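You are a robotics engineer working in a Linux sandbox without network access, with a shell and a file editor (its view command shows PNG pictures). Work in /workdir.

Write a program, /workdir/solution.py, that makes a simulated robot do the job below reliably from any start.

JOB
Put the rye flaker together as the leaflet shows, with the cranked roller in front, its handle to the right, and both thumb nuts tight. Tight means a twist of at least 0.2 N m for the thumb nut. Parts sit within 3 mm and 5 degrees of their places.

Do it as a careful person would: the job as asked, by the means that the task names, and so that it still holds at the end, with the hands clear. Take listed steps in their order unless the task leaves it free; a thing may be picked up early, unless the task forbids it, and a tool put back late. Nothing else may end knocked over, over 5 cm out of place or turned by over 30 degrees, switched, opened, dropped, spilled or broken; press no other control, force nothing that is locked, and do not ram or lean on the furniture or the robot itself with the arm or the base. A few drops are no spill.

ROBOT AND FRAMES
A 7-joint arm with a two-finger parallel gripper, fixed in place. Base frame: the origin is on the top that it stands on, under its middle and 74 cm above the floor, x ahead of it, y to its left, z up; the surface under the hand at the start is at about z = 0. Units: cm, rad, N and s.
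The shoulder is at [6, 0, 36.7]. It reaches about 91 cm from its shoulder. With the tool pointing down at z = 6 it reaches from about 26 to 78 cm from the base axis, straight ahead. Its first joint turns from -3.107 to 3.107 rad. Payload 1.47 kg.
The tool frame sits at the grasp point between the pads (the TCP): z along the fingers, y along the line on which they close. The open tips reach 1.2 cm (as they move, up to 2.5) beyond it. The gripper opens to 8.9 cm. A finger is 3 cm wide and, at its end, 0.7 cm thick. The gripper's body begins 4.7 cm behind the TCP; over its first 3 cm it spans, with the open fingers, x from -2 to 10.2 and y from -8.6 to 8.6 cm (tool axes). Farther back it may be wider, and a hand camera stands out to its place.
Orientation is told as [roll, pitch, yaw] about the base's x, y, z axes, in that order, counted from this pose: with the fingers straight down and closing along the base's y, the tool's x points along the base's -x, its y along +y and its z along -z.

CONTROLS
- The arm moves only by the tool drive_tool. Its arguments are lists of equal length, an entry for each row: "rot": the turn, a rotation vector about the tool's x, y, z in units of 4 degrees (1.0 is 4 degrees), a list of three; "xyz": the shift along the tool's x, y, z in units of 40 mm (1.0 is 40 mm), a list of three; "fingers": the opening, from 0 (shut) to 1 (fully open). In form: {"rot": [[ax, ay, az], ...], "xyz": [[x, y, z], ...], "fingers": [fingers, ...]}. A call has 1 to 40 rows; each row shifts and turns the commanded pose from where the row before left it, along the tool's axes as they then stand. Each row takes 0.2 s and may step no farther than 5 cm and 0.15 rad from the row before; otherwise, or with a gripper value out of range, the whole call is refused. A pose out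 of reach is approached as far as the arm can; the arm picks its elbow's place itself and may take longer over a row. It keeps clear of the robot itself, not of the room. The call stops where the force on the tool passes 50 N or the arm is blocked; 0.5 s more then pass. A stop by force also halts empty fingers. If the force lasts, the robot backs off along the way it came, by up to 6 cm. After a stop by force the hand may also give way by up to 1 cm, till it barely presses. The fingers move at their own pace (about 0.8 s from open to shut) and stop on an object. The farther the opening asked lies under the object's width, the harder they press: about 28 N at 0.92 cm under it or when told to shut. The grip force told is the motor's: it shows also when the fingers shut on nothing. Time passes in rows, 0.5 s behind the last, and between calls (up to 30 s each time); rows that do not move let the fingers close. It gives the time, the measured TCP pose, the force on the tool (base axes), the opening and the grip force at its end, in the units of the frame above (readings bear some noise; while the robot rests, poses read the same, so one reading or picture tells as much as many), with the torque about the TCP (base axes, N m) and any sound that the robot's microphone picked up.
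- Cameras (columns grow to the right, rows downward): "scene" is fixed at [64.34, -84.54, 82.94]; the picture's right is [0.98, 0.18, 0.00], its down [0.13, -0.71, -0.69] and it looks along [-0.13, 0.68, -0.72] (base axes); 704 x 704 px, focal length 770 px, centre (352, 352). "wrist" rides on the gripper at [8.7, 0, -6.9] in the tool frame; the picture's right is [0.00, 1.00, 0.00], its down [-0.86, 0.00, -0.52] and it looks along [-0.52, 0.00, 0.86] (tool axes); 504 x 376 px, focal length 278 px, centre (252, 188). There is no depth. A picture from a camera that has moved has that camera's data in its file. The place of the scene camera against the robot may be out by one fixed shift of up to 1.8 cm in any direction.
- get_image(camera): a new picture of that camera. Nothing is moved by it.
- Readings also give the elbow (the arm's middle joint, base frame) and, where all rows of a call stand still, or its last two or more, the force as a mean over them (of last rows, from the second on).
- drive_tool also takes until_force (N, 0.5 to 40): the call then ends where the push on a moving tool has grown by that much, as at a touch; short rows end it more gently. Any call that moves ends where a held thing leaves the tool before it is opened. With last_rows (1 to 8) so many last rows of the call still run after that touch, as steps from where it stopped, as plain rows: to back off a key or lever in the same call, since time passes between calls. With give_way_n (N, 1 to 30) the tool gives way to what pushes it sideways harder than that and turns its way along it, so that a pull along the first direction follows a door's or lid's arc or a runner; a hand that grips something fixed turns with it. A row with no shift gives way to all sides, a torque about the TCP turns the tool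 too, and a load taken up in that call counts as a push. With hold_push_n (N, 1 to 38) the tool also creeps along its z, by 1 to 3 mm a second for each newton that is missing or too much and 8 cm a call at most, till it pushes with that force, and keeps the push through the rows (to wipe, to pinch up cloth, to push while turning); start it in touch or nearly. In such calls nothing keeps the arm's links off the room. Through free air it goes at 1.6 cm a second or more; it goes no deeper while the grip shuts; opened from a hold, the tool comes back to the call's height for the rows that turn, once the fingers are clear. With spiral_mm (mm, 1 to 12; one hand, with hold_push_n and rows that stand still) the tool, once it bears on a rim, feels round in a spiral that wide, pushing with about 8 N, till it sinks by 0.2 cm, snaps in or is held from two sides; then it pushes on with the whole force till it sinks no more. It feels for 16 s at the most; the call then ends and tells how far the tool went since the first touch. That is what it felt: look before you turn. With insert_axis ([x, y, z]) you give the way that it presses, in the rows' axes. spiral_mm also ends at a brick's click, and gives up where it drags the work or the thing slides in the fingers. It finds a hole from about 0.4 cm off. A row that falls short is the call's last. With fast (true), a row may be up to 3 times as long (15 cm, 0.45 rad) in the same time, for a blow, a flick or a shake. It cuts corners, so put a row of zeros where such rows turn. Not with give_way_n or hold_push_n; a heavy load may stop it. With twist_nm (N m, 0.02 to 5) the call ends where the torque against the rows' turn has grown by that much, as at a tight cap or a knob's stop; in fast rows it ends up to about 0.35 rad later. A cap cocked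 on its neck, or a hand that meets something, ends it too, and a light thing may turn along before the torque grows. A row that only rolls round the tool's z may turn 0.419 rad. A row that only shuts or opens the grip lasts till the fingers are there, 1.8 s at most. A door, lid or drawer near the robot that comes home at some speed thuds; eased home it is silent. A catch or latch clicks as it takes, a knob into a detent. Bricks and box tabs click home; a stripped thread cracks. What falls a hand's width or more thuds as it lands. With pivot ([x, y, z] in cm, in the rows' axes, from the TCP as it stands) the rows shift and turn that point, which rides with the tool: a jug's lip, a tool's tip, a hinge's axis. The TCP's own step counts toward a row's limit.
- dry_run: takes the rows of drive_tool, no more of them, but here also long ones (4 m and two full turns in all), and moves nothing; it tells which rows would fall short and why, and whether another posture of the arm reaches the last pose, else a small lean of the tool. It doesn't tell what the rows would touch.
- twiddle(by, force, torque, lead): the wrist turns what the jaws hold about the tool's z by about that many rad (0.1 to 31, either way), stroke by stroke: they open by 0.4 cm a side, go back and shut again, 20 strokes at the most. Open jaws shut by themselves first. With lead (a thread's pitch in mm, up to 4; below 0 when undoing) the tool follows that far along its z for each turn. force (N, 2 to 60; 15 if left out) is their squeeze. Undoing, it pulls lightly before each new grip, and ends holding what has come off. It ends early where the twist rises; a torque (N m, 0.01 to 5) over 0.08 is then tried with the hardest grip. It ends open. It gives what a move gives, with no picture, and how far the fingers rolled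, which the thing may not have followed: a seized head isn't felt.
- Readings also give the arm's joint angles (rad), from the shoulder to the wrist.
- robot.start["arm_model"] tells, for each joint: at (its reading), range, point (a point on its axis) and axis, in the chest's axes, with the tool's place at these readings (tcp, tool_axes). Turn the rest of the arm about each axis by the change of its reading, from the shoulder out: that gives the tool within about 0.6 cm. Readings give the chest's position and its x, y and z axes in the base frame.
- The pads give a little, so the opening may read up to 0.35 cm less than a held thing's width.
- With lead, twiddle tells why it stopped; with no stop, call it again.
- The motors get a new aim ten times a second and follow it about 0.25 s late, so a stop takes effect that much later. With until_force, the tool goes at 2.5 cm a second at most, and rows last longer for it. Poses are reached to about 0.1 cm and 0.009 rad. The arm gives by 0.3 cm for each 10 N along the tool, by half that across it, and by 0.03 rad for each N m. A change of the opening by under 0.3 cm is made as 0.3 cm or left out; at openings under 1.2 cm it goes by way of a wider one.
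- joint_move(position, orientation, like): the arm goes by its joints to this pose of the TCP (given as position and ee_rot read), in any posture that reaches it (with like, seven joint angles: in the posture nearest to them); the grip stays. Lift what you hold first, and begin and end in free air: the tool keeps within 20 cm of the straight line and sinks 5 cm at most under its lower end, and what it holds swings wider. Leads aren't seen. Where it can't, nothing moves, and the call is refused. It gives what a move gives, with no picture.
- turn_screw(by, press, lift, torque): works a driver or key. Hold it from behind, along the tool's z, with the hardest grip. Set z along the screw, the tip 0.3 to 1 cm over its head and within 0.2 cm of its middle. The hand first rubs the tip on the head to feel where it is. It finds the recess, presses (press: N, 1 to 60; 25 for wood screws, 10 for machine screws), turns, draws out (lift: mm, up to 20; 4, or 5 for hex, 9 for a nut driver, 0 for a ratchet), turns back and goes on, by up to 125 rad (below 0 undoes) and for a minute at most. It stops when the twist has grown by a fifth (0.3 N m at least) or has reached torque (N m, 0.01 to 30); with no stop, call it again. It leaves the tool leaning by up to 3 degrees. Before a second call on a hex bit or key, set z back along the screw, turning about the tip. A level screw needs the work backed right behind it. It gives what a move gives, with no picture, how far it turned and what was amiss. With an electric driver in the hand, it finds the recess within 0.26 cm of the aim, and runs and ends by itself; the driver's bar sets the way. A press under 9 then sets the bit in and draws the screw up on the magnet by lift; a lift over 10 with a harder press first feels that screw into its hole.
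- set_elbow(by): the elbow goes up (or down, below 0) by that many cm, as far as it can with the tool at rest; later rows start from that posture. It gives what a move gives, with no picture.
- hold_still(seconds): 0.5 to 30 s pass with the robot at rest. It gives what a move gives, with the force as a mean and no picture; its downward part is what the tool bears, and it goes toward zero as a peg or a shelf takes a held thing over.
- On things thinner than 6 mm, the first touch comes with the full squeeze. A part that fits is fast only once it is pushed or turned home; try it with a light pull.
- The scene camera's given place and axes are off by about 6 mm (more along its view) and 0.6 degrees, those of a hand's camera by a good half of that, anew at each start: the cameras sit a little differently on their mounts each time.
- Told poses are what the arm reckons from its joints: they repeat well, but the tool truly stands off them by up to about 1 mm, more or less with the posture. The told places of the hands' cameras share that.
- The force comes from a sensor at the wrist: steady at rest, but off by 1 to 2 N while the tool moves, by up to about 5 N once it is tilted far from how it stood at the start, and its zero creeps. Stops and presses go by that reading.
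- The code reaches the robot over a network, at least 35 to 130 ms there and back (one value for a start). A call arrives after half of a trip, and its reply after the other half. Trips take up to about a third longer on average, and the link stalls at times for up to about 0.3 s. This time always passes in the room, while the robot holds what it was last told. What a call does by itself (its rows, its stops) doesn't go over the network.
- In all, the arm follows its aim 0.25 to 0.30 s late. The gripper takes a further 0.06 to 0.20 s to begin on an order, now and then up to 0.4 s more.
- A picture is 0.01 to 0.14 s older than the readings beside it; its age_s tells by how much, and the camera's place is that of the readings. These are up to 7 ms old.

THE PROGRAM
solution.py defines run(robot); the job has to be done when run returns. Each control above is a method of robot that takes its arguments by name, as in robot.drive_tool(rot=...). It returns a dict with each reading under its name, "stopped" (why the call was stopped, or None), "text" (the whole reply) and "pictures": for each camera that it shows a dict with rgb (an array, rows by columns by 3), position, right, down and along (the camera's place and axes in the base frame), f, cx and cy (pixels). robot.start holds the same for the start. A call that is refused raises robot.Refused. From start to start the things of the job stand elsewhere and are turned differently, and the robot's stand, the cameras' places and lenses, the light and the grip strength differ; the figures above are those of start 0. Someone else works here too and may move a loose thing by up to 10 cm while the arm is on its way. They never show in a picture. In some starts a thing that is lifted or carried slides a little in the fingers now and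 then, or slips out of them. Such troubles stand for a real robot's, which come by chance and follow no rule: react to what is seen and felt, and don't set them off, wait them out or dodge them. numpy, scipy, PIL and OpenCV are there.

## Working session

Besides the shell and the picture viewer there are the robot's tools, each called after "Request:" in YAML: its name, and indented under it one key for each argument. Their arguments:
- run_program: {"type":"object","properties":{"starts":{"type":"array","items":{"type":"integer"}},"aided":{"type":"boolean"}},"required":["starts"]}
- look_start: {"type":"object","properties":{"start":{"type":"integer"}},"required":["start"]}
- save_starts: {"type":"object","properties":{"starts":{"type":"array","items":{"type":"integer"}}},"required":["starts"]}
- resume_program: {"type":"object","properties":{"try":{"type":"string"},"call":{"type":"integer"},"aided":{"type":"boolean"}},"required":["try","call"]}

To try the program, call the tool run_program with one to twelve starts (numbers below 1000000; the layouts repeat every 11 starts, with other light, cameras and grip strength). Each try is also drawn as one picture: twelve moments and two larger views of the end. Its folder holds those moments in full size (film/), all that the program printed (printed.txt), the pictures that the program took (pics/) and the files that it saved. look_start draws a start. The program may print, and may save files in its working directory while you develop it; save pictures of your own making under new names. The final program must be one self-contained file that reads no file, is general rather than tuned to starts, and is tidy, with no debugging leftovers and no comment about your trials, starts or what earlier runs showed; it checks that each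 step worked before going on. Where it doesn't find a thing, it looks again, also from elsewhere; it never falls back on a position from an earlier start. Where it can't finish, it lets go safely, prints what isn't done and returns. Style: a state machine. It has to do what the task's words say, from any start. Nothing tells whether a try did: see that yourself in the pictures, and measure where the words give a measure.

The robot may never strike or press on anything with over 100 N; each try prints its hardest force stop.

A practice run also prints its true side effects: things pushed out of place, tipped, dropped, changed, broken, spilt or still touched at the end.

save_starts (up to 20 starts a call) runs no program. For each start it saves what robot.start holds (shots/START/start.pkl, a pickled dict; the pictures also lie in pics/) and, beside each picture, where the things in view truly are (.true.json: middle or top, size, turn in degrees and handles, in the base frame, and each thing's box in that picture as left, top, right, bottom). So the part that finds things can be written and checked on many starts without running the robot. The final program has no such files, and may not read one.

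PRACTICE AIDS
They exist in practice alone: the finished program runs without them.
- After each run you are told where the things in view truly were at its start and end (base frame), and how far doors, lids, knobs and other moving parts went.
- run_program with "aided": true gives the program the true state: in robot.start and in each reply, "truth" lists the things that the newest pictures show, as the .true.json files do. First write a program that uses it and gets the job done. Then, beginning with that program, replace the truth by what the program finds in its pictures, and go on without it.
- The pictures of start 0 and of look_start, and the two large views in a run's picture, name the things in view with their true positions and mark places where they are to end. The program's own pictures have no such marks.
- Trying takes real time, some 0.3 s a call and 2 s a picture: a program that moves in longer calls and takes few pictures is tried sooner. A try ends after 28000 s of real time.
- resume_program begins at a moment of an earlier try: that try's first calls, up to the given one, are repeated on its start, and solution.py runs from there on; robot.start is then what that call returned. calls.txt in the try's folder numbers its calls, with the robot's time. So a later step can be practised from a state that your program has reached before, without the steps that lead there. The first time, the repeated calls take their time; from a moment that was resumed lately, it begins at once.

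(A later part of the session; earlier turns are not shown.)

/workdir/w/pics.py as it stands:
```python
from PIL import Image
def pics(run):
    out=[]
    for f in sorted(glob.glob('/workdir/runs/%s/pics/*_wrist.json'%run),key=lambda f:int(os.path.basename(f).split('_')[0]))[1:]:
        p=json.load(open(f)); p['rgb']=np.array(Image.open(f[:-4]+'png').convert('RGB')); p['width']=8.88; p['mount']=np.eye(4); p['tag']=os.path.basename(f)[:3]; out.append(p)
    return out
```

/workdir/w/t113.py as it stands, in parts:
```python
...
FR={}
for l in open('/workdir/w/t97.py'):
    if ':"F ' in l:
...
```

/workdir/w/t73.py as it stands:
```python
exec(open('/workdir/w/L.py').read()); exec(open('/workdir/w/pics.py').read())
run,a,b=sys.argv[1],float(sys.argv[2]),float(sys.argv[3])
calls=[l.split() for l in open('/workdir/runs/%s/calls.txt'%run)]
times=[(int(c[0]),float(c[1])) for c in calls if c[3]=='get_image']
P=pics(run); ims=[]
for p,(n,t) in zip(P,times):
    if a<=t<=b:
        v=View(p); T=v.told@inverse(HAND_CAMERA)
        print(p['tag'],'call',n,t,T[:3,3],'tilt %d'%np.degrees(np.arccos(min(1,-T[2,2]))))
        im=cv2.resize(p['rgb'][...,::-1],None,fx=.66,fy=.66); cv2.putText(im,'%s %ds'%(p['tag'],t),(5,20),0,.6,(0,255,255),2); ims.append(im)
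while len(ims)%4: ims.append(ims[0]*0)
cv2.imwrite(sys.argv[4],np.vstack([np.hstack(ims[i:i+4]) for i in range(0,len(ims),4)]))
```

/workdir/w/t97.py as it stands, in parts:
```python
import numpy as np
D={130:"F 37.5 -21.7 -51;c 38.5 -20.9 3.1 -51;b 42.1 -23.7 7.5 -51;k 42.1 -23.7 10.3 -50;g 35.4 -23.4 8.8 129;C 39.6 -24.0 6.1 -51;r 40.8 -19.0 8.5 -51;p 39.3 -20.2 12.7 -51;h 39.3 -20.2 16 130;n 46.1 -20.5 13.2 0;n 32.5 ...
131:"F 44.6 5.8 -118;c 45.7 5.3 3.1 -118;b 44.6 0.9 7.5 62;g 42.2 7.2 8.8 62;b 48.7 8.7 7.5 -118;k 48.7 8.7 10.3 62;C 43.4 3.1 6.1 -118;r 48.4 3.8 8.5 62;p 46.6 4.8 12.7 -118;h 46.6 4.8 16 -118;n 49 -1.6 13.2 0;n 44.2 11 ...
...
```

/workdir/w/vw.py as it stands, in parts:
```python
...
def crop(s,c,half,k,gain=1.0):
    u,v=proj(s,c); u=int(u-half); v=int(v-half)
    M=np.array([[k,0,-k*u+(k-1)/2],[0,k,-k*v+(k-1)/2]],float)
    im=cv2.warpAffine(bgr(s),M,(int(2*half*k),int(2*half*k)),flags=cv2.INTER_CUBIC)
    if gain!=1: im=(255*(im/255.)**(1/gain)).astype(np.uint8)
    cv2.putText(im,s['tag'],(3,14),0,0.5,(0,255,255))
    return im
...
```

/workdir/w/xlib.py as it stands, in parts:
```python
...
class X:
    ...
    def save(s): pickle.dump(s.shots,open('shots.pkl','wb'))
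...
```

Request:
run_program:
  starts: [152,153,154,155,156,157,158,159,160,161,162]

```text
start 152: the program ran to its end; ended at 1049 s after 554 calls; force stops 0; side effects: none; picture: runs/067_start152/film.png
truly, at the start (base frame, cm): flaker frame middle [37.6, -21.7, 6.9], turned -51.0 degrees; enamel catcher middle [38.2, 18.5, 1.7], turned -133.0 degrees; bronze bearing middle [29.1, -7.9, 1.5], turned 27.0 degrees; black keeper middle [22.3, 10.6, 1.3], turned 50.0 degrees; green panel middle [48.0, 4.9, 3.3], turned -22.0 degrees; bronze bearing middle [51.6, 22.8, 1.5], turned 13.0 degrees; black keeper middle [41.9, -4.5, 1.3], turned -155.0 degrees; green panel middle [50.1, 10.0, 3.3], turned -22.0 degrees; cranked roller middle [73.1, -21.3, 5.4], turned -57.0 degrees; plain roller middle [77.9, -14.6, 7.8], turned -57.0 degrees; top plate middle [56.5, -43.1, 1.1], turned 132.0 degrees; copper hopper middle [73.1, -47.3, 3.6], turned -15.0 degrees; thumb nut middle [61.7, -33.6, 0.8], turned 161.0 degrees; thumb nut middle [50.0, -26.7, 0.8], turned -28.0 degrees; panel holder middle [49.0, 7.5, 1.1], turned -22.0 degrees; cereal bowl middle [38.5, 47.0, 3.4], turned -45.0 degrees
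truly, at the end (base frame, cm): flaker frame middle [37.6, -21.7, 6.9], turned -51.0 degrees; enamel catcher middle [38.5, -21.0, 3.1], turned -51.0 degrees; bronze bearing middle [42.1, -23.7, 7.5], turned -51.0 degrees; black keeper middle [42.1, -23.6, 10.3], turned -51.0 degrees; green panel middle [35.4, -23.4, 8.8], turned 129.0 degrees; cranked roller middle [39.6, -23.9, 6.1], turned -51.0 degrees; plain roller middle [40.9, -19.1, 8.5], turned -51.0 degrees; top plate middle [39.3, -20.3, 12.7], turned -51.0 degrees; copper hopper middle [39.3, -20.3, 16.0], turned 129.0 degrees; thumb nut middle [32.5, -20.0, 13.2], turned 27.0 degrees; thumb nut middle [46.1, -20.5, 13.2], turned -112.0 degrees
trouble: the panel has left the fingers
the flaker is together

start 153: the program ran to its end; ended at 996 s after 486 calls; force stops 0; side effects: none; picture: runs/067_start153/film.png
truly, at the start (base frame, cm): flaker frame middle [44.6, 5.8, 6.9], turned -118.0 degrees; enamel catcher middle [77.0, 31.1, 1.7], turned 106.0 degrees; bronze bearing middle [65.3, 32.1, 1.5], turned 138.0 degrees; black keeper middle [53.6, 28.5, 1.3], turned -59.0 degrees; green panel middle [55.0, 18.9, 3.3], turned -133.0 degrees; bronze bearing middle [45.6, 30.4, 1.5], turned 84.0 degrees; black keeper middle [37.9, 41.9, 1.3], turned -6.0 degrees; green panel middle [59.1, 15.1, 3.3], turned -133.0 degrees; cranked roller middle [20.0, -6.4, 5.4], turned -158.0 degrees; plain roller middle [25.6, -12.4, 7.8], turned -158.0 degrees; top plate middle [32.2, 24.2, 1.1], turned 171.0 degrees; copper hopper middle [12.6, -28.3, 3.6], turned 121.0 degrees; thumb nut middle [26.9, 10.3, 0.8], turned -169.0 degrees; thumb nut middle [34.1, -2.8, 0.8], turned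 -95.0 degrees; leaflet middle [60.7, -11.2, 13.3], turned -135.0 degrees; roller rest middle [24.2, -8.8, 4.0], turned -158.0 degrees
truly, at the end (base frame, cm): flaker frame middle [44.6, 5.8, 6.9], turned -118.0 degrees; enamel catcher middle [45.7, 5.3, 3.1], turned -118.0 degrees; bronze bearing middle [44.5, 0.9, 7.5], turned -119.0 degrees; black keeper middle [44.5, 0.9, 10.3], turned 62.0 degrees; green panel middle [42.2, 7.1, 8.8], turned 62.0 degrees; bronze bearing middle [48.7, 8.7, 7.5], turned -118.0 degrees; black keeper middle [48.7, 8.7, 10.3], turned -118.0 degrees; cranked roller middle [43.3, 3.1, 6.1], turned -118.0 degrees; plain roller middle [48.4, 3.8, 8.5], turned 61.0 degrees; top plate middle [46.6, 4.8, 12.7], turned -118.0 degrees; copper hopper middle [46.7, 4.8, 16.0], turned -119.0 degrees; thumb nut middle [49.0, -1.6, 13.2], turned 43.0 degrees; thumb nut middle [44.2, 11.2, 13.2], turned 131.0 degrees; roller rest middle [24.2, -8.8, 4.0], turned -158.0 degrees; leaflet middle [60.7, -11.2, 13.3], turned -135.0 degrees; panel holder middle [57.1, 17.0, 1.1], turned -133.0 degrees
the flaker is together

start 154: the program ran to its end; ended at 990 s after 510 calls; force stops 0; side effects: none; picture: runs/067_start154/film.png
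truly, at the start (base frame, cm): flaker frame middle [47.2, -15.1, 6.9], turned -49.0 degrees; enamel catcher middle [20.9, -5.9, 1.7], turned -131.0 degrees; bronze bearing middle [38.3, -6.5, 1.5], turned 151.0 degrees; black keeper middle [36.5, 22.7, 1.3], turned -60.0 degrees; green panel middle [43.8, 0.8, 3.3], turned -43.0 degrees; bronze bearing middle [55.8, 4.8, 1.5], turned 35.0 degrees; black keeper middle [46.9, 12.9, 1.3], turned -124.0 degrees; green panel middle [47.6, 4.9, 3.3], turned -43.0 degrees; cranked roller middle [70.9, -22.4, 5.4], turned -43.0 degrees; plain roller middle [74.0, -14.8, 7.8], turned -43.0 degrees; top plate middle [61.9, -38.9, 1.1], turned 44.0 degrees; copper hopper middle [76.5, -44.4, 3.6], turned -41.0 degrees; thumb nut middle [50.2, -29.2, 0.8], turned -90.0 degrees; thumb nut middle [60.1, -24.7, 0.8], turned -52.0 degrees
truly, at the end (base frame, cm): flaker frame middle [47.2, -15.1, 6.9], turned -49.0 degrees; enamel catcher middle [48.1, -14.3, 3.1], turned -49.0 degrees; bronze bearing middle [51.8, -16.9, 7.5], turned -49.0 degrees; black keeper middle [51.8, -16.9, 10.3], turned 131.0 degrees; green panel middle [45.1, -16.9, 8.8], turned 131.0 degrees; cranked roller middle [49.4, -17.2, 6.1], turned -49.0 degrees; plain roller middle [50.5, -12.3, 8.5], turned 131.0 degrees; top plate middle [49.0, -13.6, 12.7], turned -49.0 degrees; copper hopper middle [49.0, -13.6, 16.0], turned 131.0 degrees; thumb nut middle [42.1, -13.5, 13.2], turned -159.0 degrees; thumb nut middle [55.7, -13.6, 13.2], turned -136.0 degrees; panel holder middle [45.7, 2.9, 1.1], turned -43.0 degrees; roller rest middle [71.3, -17.6, 4.0], turned -43.0 degrees; leaflet middle [71.3, 7.7, 13.3], turned -45.0 degrees
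trouble: the keeper has left the fingers
the flaker is together

start 155: the program ran to its end; ended at 1146 s after 576 calls; force stops 0; side effects: none; picture: runs/067_start155/film.png
truly, at the start (base frame, cm): flaker frame middle [46.4, -15.0, 6.9], turned 87.0 degrees; enamel catcher middle [81.6, -23.8, 1.7], turned 49.0 degrees; bronze bearing middle [64.4, -5.8, 1.5], turned -8.0 degrees; black keeper middle [52.9, -37.6, 1.3], turned -85.0 degrees; green panel middle [59.5, -25.4, 3.3], turned -180.0 degrees; bronze bearing middle [74.1, -7.5, 1.5], turned 2.0 degrees; black keeper middle [49.6, -1.4, 1.3], turned 121.0 degrees; green panel middle [59.5, -30.9, 3.3], turned -180.0 degrees; cranked roller middle [19.9, -27.6, 5.4], turned 173.0 degrees; plain roller middle [21.8, -35.6, 7.8], turned 173.0 degrees; top plate middle [23.7, -5.8, 1.1], turned -54.0 degrees; copper hopper middle [1.8, -25.0, 3.6], turned -24.0 degrees; thumb nut middle [40.6, -31.0, 0.8], turned 97.0 degrees; thumb nut middle [31.0, -17.6, 0.8], turned -21.0 degrees; leaflet middle [42.1, -51.2, 13.3], turned 180.0 degrees; roller rest middle [22.3, -31.8, 4.0], turned 173.0 degrees
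truly, at the end (base frame, cm): flaker frame middle [46.4, -15.0, 6.9], turned 87.0 degrees; enamel catcher middle [45.2, -14.9, 3.1], turned 87.0 degrees; black keeper middle [44.4, -10.5, 10.3], turned -93.0 degrees; green panel middle [49.1, -15.1, 8.8], turned 87.0 degrees; bronze bearing middle [44.4, -10.4, 7.5], turned 87.0 degrees; cranked roller middle [46.4, -11.9, 6.1], turned 87.0 degrees; plain roller middle [42.2, -14.7, 8.5], turned -93.0 degrees; top plate middle [44.1, -14.9, 12.7], turned -93.0 degrees; copper hopper middle [44.1, -14.9, 16.0], turned -93.0 degrees; thumb nut middle [49.0, -19.6, 13.2], turned 156.0 degrees; thumb nut middle [39.3, -10.1, 13.2], turned 65.0 degrees; panel holder middle [59.5, -28.2, 1.1], turned -179.0 degrees; roller rest middle [22.3, -31.8, 4.0], turned 173.0 degrees; leaflet middle [42.1, -51.2, 13.3], turned 180.0 degrees
trouble: the catcher has left the fingers
trouble: the plain roller has left the fingers
the flaker is together

start 156: the program ran to its end; ended at 870 s after 446 calls; force stops 0; side effects: none; picture: runs/067_start156/film.png
truly, at the start (base frame, cm): flaker frame middle [57.7, -0.8, 6.9], turned 152.0 degrees; enamel catcher middle [45.9, 11.7, 1.7], turned 145.0 degrees; bronze bearing middle [34.3, 25.3, 1.5], turned 140.0 degrees; black keeper middle [57.1, 34.6, 1.3], turned -134.0 degrees; green panel middle [68.3, 13.8, 3.3], turned -133.0 degrees; bronze bearing middle [48.1, 26.9, 1.5], turned -97.0 degrees; black keeper middle [56.7, 47.6, 1.3], turned 97.0 degrees; green panel middle [72.4, 10.1, 3.3], turned -133.0 degrees; cranked roller middle [37.9, -17.0, 5.4], turned -116.0 degrees; plain roller middle [46.1, -17.7, 7.8], turned -116.0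 degrees; top plate middle [23.5, -1.3, 1.1], turned -20.0 degrees; copper hopper middle [24.2, -29.1, 3.6], turned -66.0 degrees; thumb nut middle [31.8, 7.7, 0.8], turned -101.0 degrees; thumb nut middle [38.2, -3.6, 0.8], turned -164.0 degrees; roller rest middle [42.6, -16.0, 4.0], turned -116.0 degrees; leaflet middle [68.8, -17.9, 13.3], turned -135.0 degrees
truly, at the end (base frame, cm): flaker frame middle [57.7, -0.8, 6.9], turned 152.0 degrees; enamel catcher middle [57.1, -1.8, 3.1], turned 152.0 degrees; bronze bearing middle [52.8, -0.6, 7.5], turned 152.0 degrees; green panel middle [58.9, 1.7, 8.8], turned 152.0 degrees; black keeper middle [52.8, -0.6, 10.3], turned 152.0 degrees; cranked roller middle [55.0, 0.5, 6.1], turned 151.0 degrees; plain roller middle [55.7, -4.6, 8.5], turned 151.0 degrees; top plate middle [56.7, -2.8, 12.7], turned -28.0 degrees; copper hopper middle [56.7, -2.8, 16.0], turned -29.0 degrees; thumb nut middle [50.2, -5.1, 13.2], turned 46.0 degrees; thumb nut middle [63.0, -0.4, 13.2], turned -40.0 degrees; panel holder middle [70.4, 12.0, 1.1], turned -133.0 degrees; leaflet middle [68.8, -17.9, 13.3], turned -135.0 degrees; roller rest middle [42.6, -15.9, 4.0], turned -116.0 degrees
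the flaker is together

start 157: the program ran to its end; ended at 917 s after 469 calls; force stops 0; side effects: none; picture: runs/067_start157/film.png
truly, at the start (base frame, cm): flaker frame middle [37.1, 32.2, 6.9], turned -106.0 degrees; enamel catcher middle [47.4, 64.5, 1.7], turned -14.0 degrees; bronze bearing middle [43.2, 17.4, 1.5], turned 72.0 degrees; black keeper middle [37.5, 71.9, 1.3], turned -21.0 degrees; green panel middle [24.4, 47.8, 3.3], turned -95.0 degrees; bronze bearing middle [18.6, 34.4, 1.5], turned 12.0 degrees; black keeper middle [18.8, 63.3, 1.3], turned 142.0 degrees; green panel middle [29.9, 47.2, 3.3], turned -95.0 degrees; cranked roller middle [37.9, 1.9, 5.4], turned -96.0 degrees; plain roller middle [45.8, 4.0, 7.8], turned -96.0 degrees; top plate middle [23.5, 4.8, 1.1], turned -16.0 degrees; copper hopper middle [25.0, -10.9, 3.6], turned -97.0 degrees; thumb nut middle [9.3, 31.0, 0.8], turned 142.0 degrees; thumb nut middle [28.2, 19.5, 0.8], turned 123.0 degrees; panel holder middle [27.2, 47.5, 1.1], turned -95.0 degrees; leaflet middle [60.9, 30.0, 13.3], turned -90.0 degrees
truly, at the end (base frame, cm): flaker frame middle [37.1, 32.2, 6.9], turned -106.0 degrees; enamel catcher middle [38.3, 31.8, 3.1], turned -106.0 degrees; bronze bearing middle [40.6, 35.7, 7.5], turned -107.0 degrees; black keeper middle [38.1, 27.3, 10.3], turned 74.0 degrees; green panel middle [34.5, 32.9, 8.8], turned -107.0 degrees; bronze bearing middle [38.0, 27.3, 7.5], turned -106.0 degrees; black keeper middle [40.6, 35.8, 10.3], turned -106.0 degrees; cranked roller middle [36.5, 29.1, 6.1], turned -107.0 degrees; plain roller middle [41.3, 30.9, 8.5], turned -106.0 degrees; top plate middle [39.3, 31.5, 12.7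], turned 74.0 degrees; copper hopper middle [39.3, 31.5, 16.0], turned 74.0 degrees; thumb nut middle [35.7, 37.3, 13.2], turned 58.0 degrees; thumb nut middle [42.9, 25.8, 13.2], turned 58.0 degrees; panel holder middle [27.2, 47.5, 1.1], turned -95.0 degrees; leaflet middle [60.9, 30.0, 13.3], turned -90.0 degrees; roller rest middle [42.0, 4.4, 4.0], turned -96.0 degrees
the flaker is together

start 158: the program ran to its end; ended at 1295 s after 742 calls; force stops 0; side effects: none; picture: runs/067_start158/film.png
truly, at the start (base frame, cm): flaker frame middle [55.2, 2.5, 6.9], turned 49.0 degrees; enamel catcher middle [80.1, 26.3, 1.7], turned -92.0 degrees; bronze bearing middle [47.7, 30.2, 1.5], turned -154.0 degrees; black keeper middle [41.8, 25.4, 1.3], turned -161.0 degrees; green panel middle [68.9, 12.7, 3.3], turned -153.0 degrees; bronze bearing middle [58.4, 24.3, 1.5], turned 76.0 degrees; black keeper middle [73.6, 39.8, 1.3], turned -129.0 degrees; green panel middle [71.4, 7.8, 3.3], turned -153.0 degrees; cranked roller middle [39.2, -15.2, 5.4], turned -135.0 degrees; plain roller middle [46.7, -18.5, 7.8], turned -135.0 degrees; top plate middle [25.4, 10.9, 1.1], turned 124.0 degrees; copper hopper middle [20.7, -17.5, 3.6], turned -134.0 degrees; thumb nut middle [43.4, 12.1, 0.8], turned -109.0 degrees; thumb nut middle [40.4, 8.1, 0.8], turned 162.0 degrees; roller rest middle [44.0, -15.8, 4.0], turned -135.0 degrees; leaflet middle [71.1, -14.3, 13.3], turned -133.0 degrees
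truly, at the end (base frame, cm): flaker frame middle [55.3, 2.5, 6.9], turned 49.0 degrees; enamel catcher middle [54.4, 3.3, 3.1], turned 49.0 degrees; green panel middle [57.4, 0.7, 8.8], turned -131.0 degrees; bronze bearing middle [56.5, 7.3, 7.5], turned 49.0 degrees; black keeper middle [56.5, 7.3, 10.3], turned -131.0 degrees; green panel middle [49.8, 7.3, 8.8], turned 49.0 degrees; cranked roller middle [57.1, 5.0, 6.1], turned 49.0 degrees; plain roller middle [52.1, 5.4, 8.5], turned 49.0 degrees; top plate middle [53.6, 4.1, 12.7], turned 48.0 degrees; copper hopper middle [53.5, 4.1, 16.0], turned -131.0 degrees; thumb nut middle [54.4, -2.7, 13.2], turned -103.0 degrees; thumb nut middle [52.7, 10.8, 13.2], turned -170.0 degrees; leaflet middle [71.1, -14.3, 13.3], turned -133.0 degrees; panel holder middle [70.1, 10.3, 1.1], turned -153.0 degrees; roller rest middle [44.0, -15.7, 4.0], turned -135.0 degrees
trouble: the nut has left the fingers
trouble: the nut has left the fingers
trouble: the nut has left the fingers
trouble: the nut has left the fingers
trouble: the nut has left the fingers
trouble: the nut has left the fingers
the flaker is together

start 159: the program ran to its end; ended at 996 s after 510 calls; force stops 0; side effects: none; picture: runs/067_start159/film.png
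truly, at the start (base frame, cm): flaker frame middle [34.9, -40.5, 6.9], turned 97.0 degrees; enamel catcher middle [65.9, -51.8, 1.7], turned 65.0 degrees; bronze bearing middle [66.7, -21.9, 1.5], turned -123.0 degrees; black keeper middle [59.9, -27.8, 1.3], turned 90.0 degrees; green panel middle [52.7, -35.8, 3.3], turned -179.0 degrees; bronze bearing middle [72.9, -31.5, 1.5], turned -6.0 degrees; black keeper middle [42.4, -9.2, 1.3], turned 65.0 degrees; green panel middle [52.9, -41.3, 3.3], turned -179.0 degrees; cranked roller middle [10.5, -37.2, 5.4], turned 179.0 degrees; plain roller middle [13.4, -44.9, 7.8], turned 179.0 degrees; top plate middle [9.7, -23.8, 1.1], turned -105.0 degrees; copper hopper middle [0.0, -46.0, 3.6], turned -81.0 degrees; thumb nut middle [29.6, -26.9, 0.8], turned -2.0 degrees; thumb nut middle [34.5, -28.7, 0.8], turned 173.0 degrees; leaflet middle [34.4, -60.2, 13.3], turned -178.0 degrees; roller rest middle [13.4, -41.0, 4.0], turned 179.0 degrees
truly, at the end (base frame, cm): flaker frame middle [34.9, -40.5, 6.9], turned 97.0 degrees; enamel catcher middle [33.7, -40.7, 3.1], turned 97.0 degrees; black keeper middle [32.2, -36.4, 10.3], turned 96.0 degrees; green panel middle [37.6, -40.3, 8.8], turned 97.0 degrees; bronze bearing middle [32.2, -36.4, 7.5], turned -84.0 degrees; cranked roller middle [34.4, -37.6, 6.1], turned 96.0 degrees; plain roller middle [30.6, -41.0, 8.5], turned 96.0 degrees; top plate middle [32.7, -40.8, 12.7], turned -84.0 degrees; copper hopper middle [32.7, -40.9, 16.0], turned -84.0 degrees; thumb nut middle [27.1, -36.9, 13.2], turned 70.0 degrees; thumb nut middle [38.2, -44.7, 13.2], turned -127.0 degrees; panel holder middle [52.8, -38.6, 1.1], turned -179.0 degrees; leaflet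 middle [34.4, -60.2, 13.3], turned -178.0 degrees; roller rest middle [13.5, -40.9, 4.0], turned 179.0 degrees
the flaker is together

start 160: the program ran to its end; ended at 890 s after 462 calls; force stops 0; side effects: none; picture: runs/067_start160/film.png
truly, at the start (base frame, cm): flaker frame middle [38.0, -32.8, 6.9], turned -175.0 degrees; enamel catcher middle [70.2, -37.5, 1.7], turned 58.0 degrees; bronze bearing middle [33.1, -16.2, 1.5], turned -1.0 degrees; black keeper middle [32.0, -7.0, 1.3], turned 139.0 degrees; green panel middle [52.5, -32.5, 3.3], turned 180.0 degrees; bronze bearing middle [72.4, -25.6, 1.5], turned -123.0 degrees; black keeper middle [33.2, -47.5, 1.3], turned 114.0 degrees; green panel middle [52.5, -38.0, 3.3], turned 180.0 degrees; cranked roller middle [10.2, -35.6, 5.4], turned -170.0 degrees; plain roller middle [14.5, -42.7, 7.8], turned -170.0 degrees; top plate middle [14.1, -19.4, 1.1], turned 33.0 degrees; copper hopper middle [-3.8, -35.6, 3.6], turned -178.0 degrees; thumb nut middle [28.1, -18.9, 0.8], turned 79.0 degrees; thumb nut middle [24.8, -31.6, 0.8], turned -77.0 degrees; roller rest middle [13.8, -38.8, 4.0], turned -170.0 degrees; leaflet middle [38.7, -61.1, 13.3], turned -180.0 degrees
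truly, at the end (base frame, cm): flaker frame middle [38.0, -32.8, 6.9], turned -175.0 degrees; enamel catcher middle [38.1, -34.0, 3.1], turned -175.0 degrees; bronze bearing middle [42.6, -34.6, 7.5], turned -175.0 degrees; black keeper middle [33.8, -35.5, 10.3], turned -175.0 degrees; green panel middle [37.8, -30.1, 8.8], turned 5.0 degrees; bronze bearing middle [33.8, -35.4, 7.5], turned 5.0 degrees; black keeper middle [42.5, -34.6, 10.3], turned -175.0 degrees; cranked roller middle [34.9, -33.3, 6.1], turned -175.0 degrees; plain roller middle [38.4, -37.1, 8.5], turned 5.0 degrees; top plate middle [38.2, -35.1, 12.7], turned -174.0 degrees; copper hopper middle [38.2, -35.1, 16.0], turned 6.0 degrees; thumb nut middle [34.2, -40.6, 13.2], turned -109.0 degrees; thumb nut middle [42.2, -29.6, 13.2], turned 83.0 degrees; panel holder middle [52.5, -35.2, 1.1], turned -180.0 degrees; roller rest middle [13.8, -38.7, 4.0], turned -170.0 degrees; leaflet middle [38.7, -61.1, 13.3], turned -180.0 degrees
the flaker is together

start 161: the program ran to its end; ended at 1188 s after 637 calls; force stops 0; side effects: none; picture: runs/067_start161/film.png
truly, at the start (base frame, cm): flaker frame middle [54.6, -29.5, 6.9], turned 178.0 degrees; enamel catcher middle [76.0, -28.8, 1.7], turned 100.0 degrees; bronze bearing middle [38.6, -35.7, 1.5], turned -168.0 degrees; black keeper middle [46.7, -44.8, 1.3], turned -65.0 degrees; green panel middle [70.9, -36.3, 3.3], turned 176.0 degrees; bronze bearing middle [67.4, -16.8, 1.5], turned -99.0 degrees; black keeper middle [76.4, -10.6, 1.3], turned -117.0 degrees; green panel middle [70.6, -41.8, 3.3], turned 176.0 degrees; cranked roller middle [23.6, -37.5, 5.4], turned -180.0 degrees;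 plain roller middle [26.7, -45.2, 7.8], turned -180.0 degrees; top plate middle [25.6, -25.7, 1.1], turned -74.0 degrees; copper hopper middle [5.7, -41.8, 3.6], turned -66.0 degrees; thumb nut middle [45.8, -15.9, 0.8], turned 180.0 degrees; thumb nut middle [44.4, -30.4, 0.8], turned -50.0 degrees
truly, at the end (base frame, cm): flaker frame middle [54.6, -29.5, 6.9], turned 178.0 degrees; enamel catcher middle [54.6, -30.6, 3.1], turned 179.0 degrees; bronze bearing middle [50.2, -31.6, 7.5], turned 178.0 degrees; black keeper middle [59.0, -31.8, 10.3], turned -2.0 degrees; green panel middle [54.7, -26.7, 8.8], turned 179.0 degrees; bronze bearing middle [59.0, -31.8, 7.5], turned -2.0 degrees; black keeper middle [50.2, -31.5, 10.3], turned -2.0 degrees; cranked roller middle [51.6, -29.4, 6.1], turned 179.0 degrees; plain roller middle [54.5, -33.8, 8.5], turned 178.0 degrees; top plate middle [54.6, -31.7, 12.7], turned -2.0 degrees; copper hopper middle [54.6, -31.7, 16.0], turned -1.0 degrees; thumb nut middle [59.2, -26.7, 13.2], turned 4.0 degrees; thumb nut middle [49.9, -36.7, 13.2], turned 94.0 degrees; panel holder middle [70.7, -39.1, 1.1], turned 177.0 degrees; roller rest middle [26.6, -41.2, 4.0], turned -179.0 degrees; leaflet middle [50.3, -59.5, 13.3], turned 179.0 degrees
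trouble: the catcher has left the fingers
trouble: the bearing has left the fingers
trouble: the hopper has left the fingers
trouble: the hopper is not where it was
the flaker is together

start 162: the program ran to its end; ended at 1012 s after 525 calls; force stops 0; side effects: none; picture: runs/067_start162/film.png
truly, at the start (base frame, cm): flaker frame middle [42.3, -33.3, 6.9], turned -165.0 degrees; enamel catcher middle [75.0, -45.5, 1.7], turned 161.0 degrees; bronze bearing middle [50.7, -12.0, 1.5], turned -128.0 degrees; black keeper middle [67.0, -30.2, 1.3], turned 125.0 degrees; green panel middle [60.4, -37.7, 3.3], turned -169.0 degrees; bronze bearing middle [61.6, -22.8, 1.5], turned -59.0 degrees; black keeper middle [56.0, -1.6, 1.3], turned 78.0 degrees; green panel middle [61.4, -43.1, 3.3], turned -169.0 degrees; cranked roller middle [15.2, -36.7, 5.4], turned -164.0 degrees; plain roller middle [20.2, -43.3, 7.8], turned -164.0 degrees; top plate middle [16.4, -17.3, 1.1], turned -108.0 degrees; copper hopper middle [-2.3, -36.4, 3.6], turned -50.0 degrees; thumb nut middle [24.5, -28.5, 0.8], turned 173.0 degrees; thumb nut middle [30.0, -37.9, 0.8], turned -158.0 degrees; roller rest middle [19.1, -39.5, 4.0], turned -164.0 degrees; leaflet middle [37.6, -59.3, 13.3], turned 178.0 degrees
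truly, at the end (base frame, cm): flaker frame middle [42.3, -33.3, 6.9], turned -165.0 degrees; enamel catcher middle [42.5, -34.5, 3.1], turned -165.0 degrees; bronze bearing middle [47.1, -34.4, 7.5], turned 15.0 degrees; black keeper middle [38.6, -36.7, 10.3], turned -165.0 degrees; green panel middle [41.6, -30.7, 8.8], turned -165.0 degrees; bronze bearing middle [38.6, -36.6, 7.5], turned 14.0 degrees; black keeper middle [47.1, -34.4, 10.3], turned -165.0 degrees; cranked roller middle [39.3, -34.3, 6.1], turned -165.0 degrees; plain roller middle [43.4, -37.5, 8.5], turned -165.0 degrees; top plate middle [42.9, -35.5, 12.7], turned 14.0 degrees; copper hopper middle [42.9, -35.5, 16.0], turned 15.0 degrees; thumb nut middle [39.8, -41.6, 13.2], turned -13.0 degrees; thumb nut middle [45.9, -29.4, 13.2], turned -7.0 degrees; roller rest middle [19.1, -39.3, 4.0], turned -164.0 degrees; leaflet middle [37.6, -59.3, 13.3], turned 178.0 degrees; panel holder middle [60.9, -40.3, 1.1], turned -169.0 degrees
trouble: the keeper has left the fingers
trouble: the panel has left the fingers
the flaker is together
```

```bash
cd /workdir && python3 - <<'E'
s=open('w/t97.py').read()
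D='''D={152:"F 37.6 -21.7 -51;c 38.5 -21 3.1 -51;b 42.1 -23.7 7.5 -51;k 42.1 -23.6 10.3 -51;g 35.4 -23.4 8.8 129;C 39.6 -23.9 6.1 -51;r 40.9 -19.1 8.5 -51;p 39.3 -20.3 12.7 -51;h 39.3 -20.3 16 129;n 32.5 -20 13.2 0;n 46.1 -20.5 13.2 0",
153:"F 44.6 5.8 -118;c 45.7 5.3 3.1 -118;b 44.5 0.9 7.5 -119;k 44.5 0.9 10.3 62;g 42.2 7.1 8.8 62;b 48.7 8.7 7.5 -118;k 48.7 8.7 10.3 -118;C 43.3 3.1 6.1 -118;r 48.4 3.8 8.5 61;p 46.6 4.8 12.7 -118;h 46.7 4.8 16 -119;n 49 -1.6 13.2 0;n 44.2 11.2 13.2 0",
154:"F 47.2 -15.1 -49;c 48.1 -14.3 3.1 -49;b 51.8 -16.9 7.5 -49;k 51.8 -16.9 10.3 131;g 45.1 -16.9 8.8 131;C 49.4 -17.2 6.1 -49;r 50.5 -12.3 8.5 131;p 49 -13.6 12.7 -49;h 49 -13.6 16 131;n 42.1 -13.5 13.2 0;n 55.7 -13.6 13.2 0",
155:"F 46.4 -15 87;c 45.2 -14.9 3.1 87;k 44.4 -10.5 10.3 -93;g 49.1 -15.1 8.8 87;b 44.4 -10.4 7.5 87;C 46.4 -11.9 6.1 87;r 42.2 -14.7 8.5 -93;p 44.1 -14.9 12.7 -93;h 44.1 -14.9 16 -93;n 49 -19.6 13.2 0;n 39.3 -10.1 13.2 0",
156:"F 57.7 -0.8 152;c 57.1 -1.8 3.1 152;b 52.8 -0.6 7.5 152;g 58.9 1.7 8.8 152;k 52.8 -0.6 10.3 152;C 55 0.5 6.1 151;r 55.7 -4.6 8.5 151;p 56.7 -2.8 12.7 -28;h 56.7 -2.8 16 -29;n 50.2 -5.1 13.2 0;n 63 -0.4 13.2 0",
157:"F 37.1 32.2 -106;c 38.3 31.8 3.1 -106;b 40.6 35.7 7.5 -107;k 38.1 27.3 10.3 74;g 34.5 32.9 8.8 -107;b 38 27.3 7.5 -106;k 40.6 35.8 10.3 -106;C 36.5 29.1 6.1 -107;r 41.3 30.9 8.5 -106;p 39.3 31.5 12.7 74;h 39.3 31.5 16 74;n 35.7 37.3 13.2 0;n 42.9 25.8 13.2 0",
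158:"F 55.3 2.5 49;c 54.4 3.3 3.1 49;g 57.4 0.7 8.8 -131;b 56.5 7.3 7.5 49;k 56.5 7.3 10.3 -131;g 49.8 7.3 8.8 49;C 57.1 5 6.1 49;r 52.1 5.4 8.5 49;p 53.6 4.1 12.7 48;h 53.5 4.1 16 -131;n 54.4 -2.7 13.2 0;n 52.7 10.8 13.2 0",
159:"F 34.9 -40.5 97;c 33.7 -40.7 3.1 97;k 32.2 -36.4 10.3 96;g 37.6 -40.3 8.8 97;b 32.2 -36.4 7.5 -84;C 34.4 -37.6 6.1 96;r 30.6 -41 8.5 96;p 32.7 -40.8 12.7 -84;h 32.7 -40.9 16 -84;n 27.1 -36.9 13.2 0;n 38.2 -44.7 13.2 0",
160:"F 38 -32.8 -175;c 38.1 -34 3.1 -175;b 42.6 -34.6 7.5 -175;k 33.8 -35.5 10.3 -175;g 37.8 -30.1 8.8 5;b 33.8 -35.4 7.5 5;k 42.5 -34.6 10.3 -175;C 34.9 -33.3 6.1 -175;r 38.4 -37.1 8.5 5;p 38.2 -35.1 12.7 -174;h 38.2 -35.1 16 6;n 34.2 -40.6 13.2 0;n 42.2 -29.6 13.2 0",
161:"F 54.6 -29.5 178;c 54.6 -30.6 3.1 179;b 50.2 -31.6 7.5 178;k 59 -31.8 10.3 -2;g 54.7 -26.7 8.8 179;b 59 -31.8 7.5 -2;k 50.2 -31.5 10.3 -2;C 51.6 -29.4 6.1 179;r 54.5 -33.8 8.5 178;p 54.6 -31.7 12.7 -2;h 54.6 -31.7 16 -1;n 59.2 -26.7 13.2 0;n 49.9 -36.7 13.2 0",
162:"F 42.3 -33.3 -165;c 42.5 -34.5 3.1 -165;b 47.1 -34.4 7.5 15;k 38.6 -36.7 10.3 -165;g 41.6 -30.7 8.8 -165;b 38.6 -36.6 7.5 14;k 47.1 -34.4 10.3 -165;C 39.3 -34.3 6.1 -165;r 43.4 -37.5 8.5 -165;p 42.9 -35.5 12.7 14;h 42.9 -35.5 16 15;n 39.8 -41.6 13.2 0;n 45.9 -29.4 13.2 0"}
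'''
open('w/t118.py','w').write('import numpy as np\n'+D+s[s.index("S={"):])
from PIL import Image
ims=[Image.open('runs/067_start%d/film.png'%k).crop((692,600,1228,1000)).resize((429,320)) for k in range(152,163)]
M=Image.new('RGB',(429*4,960))
for i,im in enumerate(ims): M.paste(im,(429*(i%4),320*(i//4)))
M.save('w/b.png')
E
python3 w/t118.py; python3 w/t73.py 067_start158 560 1200 w/a.png | awk '{printf "%s; ", $0}'
```

```text
152 worst 0.15 cm (c) catcher 0.15 worst turn 0.0
153 worst 0.13 cm (c) catcher 0.13 worst turn 1.0
154 worst 0.12 cm (C) catcher 0.11 worst turn 0.0
155 worst 0.16 cm (C) catcher 0.12 worst turn 0.0
156 worst 0.14 cm (c) catcher 0.14 worst turn 1.0
157 worst 0.22 cm (C) catcher 0.11 worst turn 1.0
158 worst 0.16 cm (h) catcher 0.11 worst turn 1.0
159 worst 0.14 cm (g) catcher 0.12 worst turn 1.0
160 worst 0.19 cm (C) catcher 0.11 worst turn 1.0
161 worst 0.21 cm (C) catcher 0.18 worst turn 1.0
162 worst 0.21 cm (C) catcher 0.16 worst turn 1.0
431 call 390 560.0 [43.83 12.79  2.78] tilt 0; 439 call 397 571.1 [47.78 14.17 26.37] tilt 6; 442 call 400 574.6 [45.04  8.72 26.33] tilt 5; 445 call 403 580.0 [42.28 16.84 26.38] tilt 5; 448 call 406 585.7 [46.55 11.52 21.41] tilt 5; 451 call 409 589.6 [45.49 14.81 21.4 ] tilt 5; 455 call 413 599.5 [43.6 13.7  9.9] tilt 9; 459 call 416 602.1 [44.06 13.46  7.07] tilt 10; 463 call 420 606.8 [44.38 12.97  2.99] tilt 9; 470 call 427 619.1 [48.47 14.36 26.31] tilt 5; 473 call 430 622.7 [45.68  8.87 26.35] tilt 5; 476 call 433 628.0 [42.95 16.99 26.33] tilt 5; 479 call 436 633.6 [64.5  21.33 21.96] tilt 5; 483 call 439 637.5 [63.12 24.6  21.85] tilt 5; 487 call 443 645.5 [62.38 22.41  9.61] tilt 0; 490 call 446 647.9 [62.37 22.33  6.69] tilt 0; 494 call 450 652.5 [62.34 22.37  2.61] tilt 0; 500 call 456 659.9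 [60.05 21.15  7.59] tilt 0; 511 call 466 674.1 [61.3  25.85  9.13] tilt 29; 514 call 469 676.6 [60.88 24.22  6.5 ] tilt 29; 518 call 473 681.1 [60.38 22.45  3.06] tilt 30; 524 call 479 691.7 [59.24 22.66  7.42] tilt 59; 536 call 490 708.7 [60.02 20.94  9.78] tilt 0; 539 call 493 711.1 [60.09 20.99  6.86] tilt 0; 543 call 497 716.0 [59.99 20.91  2.83] tilt 0; 549 call 503 724.7 [54.53 -2.88 18.09] tilt 0; 551 call 505 726.3 [54.43 -2.85 17.69] tilt 0; 584 call 536 888.6 [54.39 -2.82 22.34] tilt 0; 588 call 540 896.2 [40.43  7.95  9.82] tilt 0; 591 call 543 898.7 [40.4   7.97  6.78] tilt 0; 595 call 547 903.2 [40.35  8.    2.88] tilt 0; 603 call 554 915.2 [44.64  8.96 26.34] tilt 5; 606 call 557 918.7 [41.24  3.78 26.31] tilt 5; 609 call 560 924.2 [39.31 12.12 26.29] tilt 5; 612 call 563 929.7 [36.84  6.54 21.41] tilt 5; 615 call 566 933.6 [35.96  9.88 21.41] tilt 5; 619 call 570 943.0 [36.24  8.68  9.72] tilt 10; 622 call 573 945.3 [35.86  8.43  6.83] tilt 10; 626 call 577 950.0 [35.32  7.97  2.85] tilt 9; 634 call 584 959.9 [39.24  9.31 26.35] tilt 5; 637 call 587 963.3 [36.2   3.99 26.3 ] tilt 5; 640 call 590 968.6 [33.93 12.32 26.33] tilt 5; 643 call 593 973.8 [36.27  7.88 21.45] tilt 5; 646 call 596 977.7 [35.18 11.23 21.4 ] tilt 6; 650 call 600 986.5 [39.06 11.76  8.56] tilt 37; 653 call 603 989.0 [37.51 10.96  6.14] tilt 38; 657 call 607 993.7 [35.46  9.81  3.05] tilt 38; 666 call 614 1004.8 [28.05 28.07  7.36] tilt 52; 680 call 628 1024.4 [35.77 23.49  7.96] tilt 44; 683 call 631 1026.9 [33.55 24.52  5.8 ] tilt 45; 687 call 635 1031.4 [31.13 26.04  2.99] tilt 45; 695 call 643 1048.4 [30.14 32.28 26.33] tilt 5; 698 call 646 1051.9 [30.91 26.17 26.28] tilt 5; 702 call 649 1057.2 [24.04 31.36 26.32] tilt 5; 705 call 652 1062.5 [31.5  27.85 21.39] tilt 5; 708 call 655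 1066.4 [28.82 30.14 21.42] tilt 5; 712 call 659 1073.8 [29.19 27.86  9.82] tilt 0; 715 call 662 1076.5 [29.22 27.99  6.83] tilt 0; 719 call 666 1081.2 [29.11 27.91  2.86] tilt 0; 725 call 672 1088.4 [52.72 10.63 18.12] tilt 0; 727 call 674 1090.0 [52.76 10.64 17.69] tilt 0; 
```

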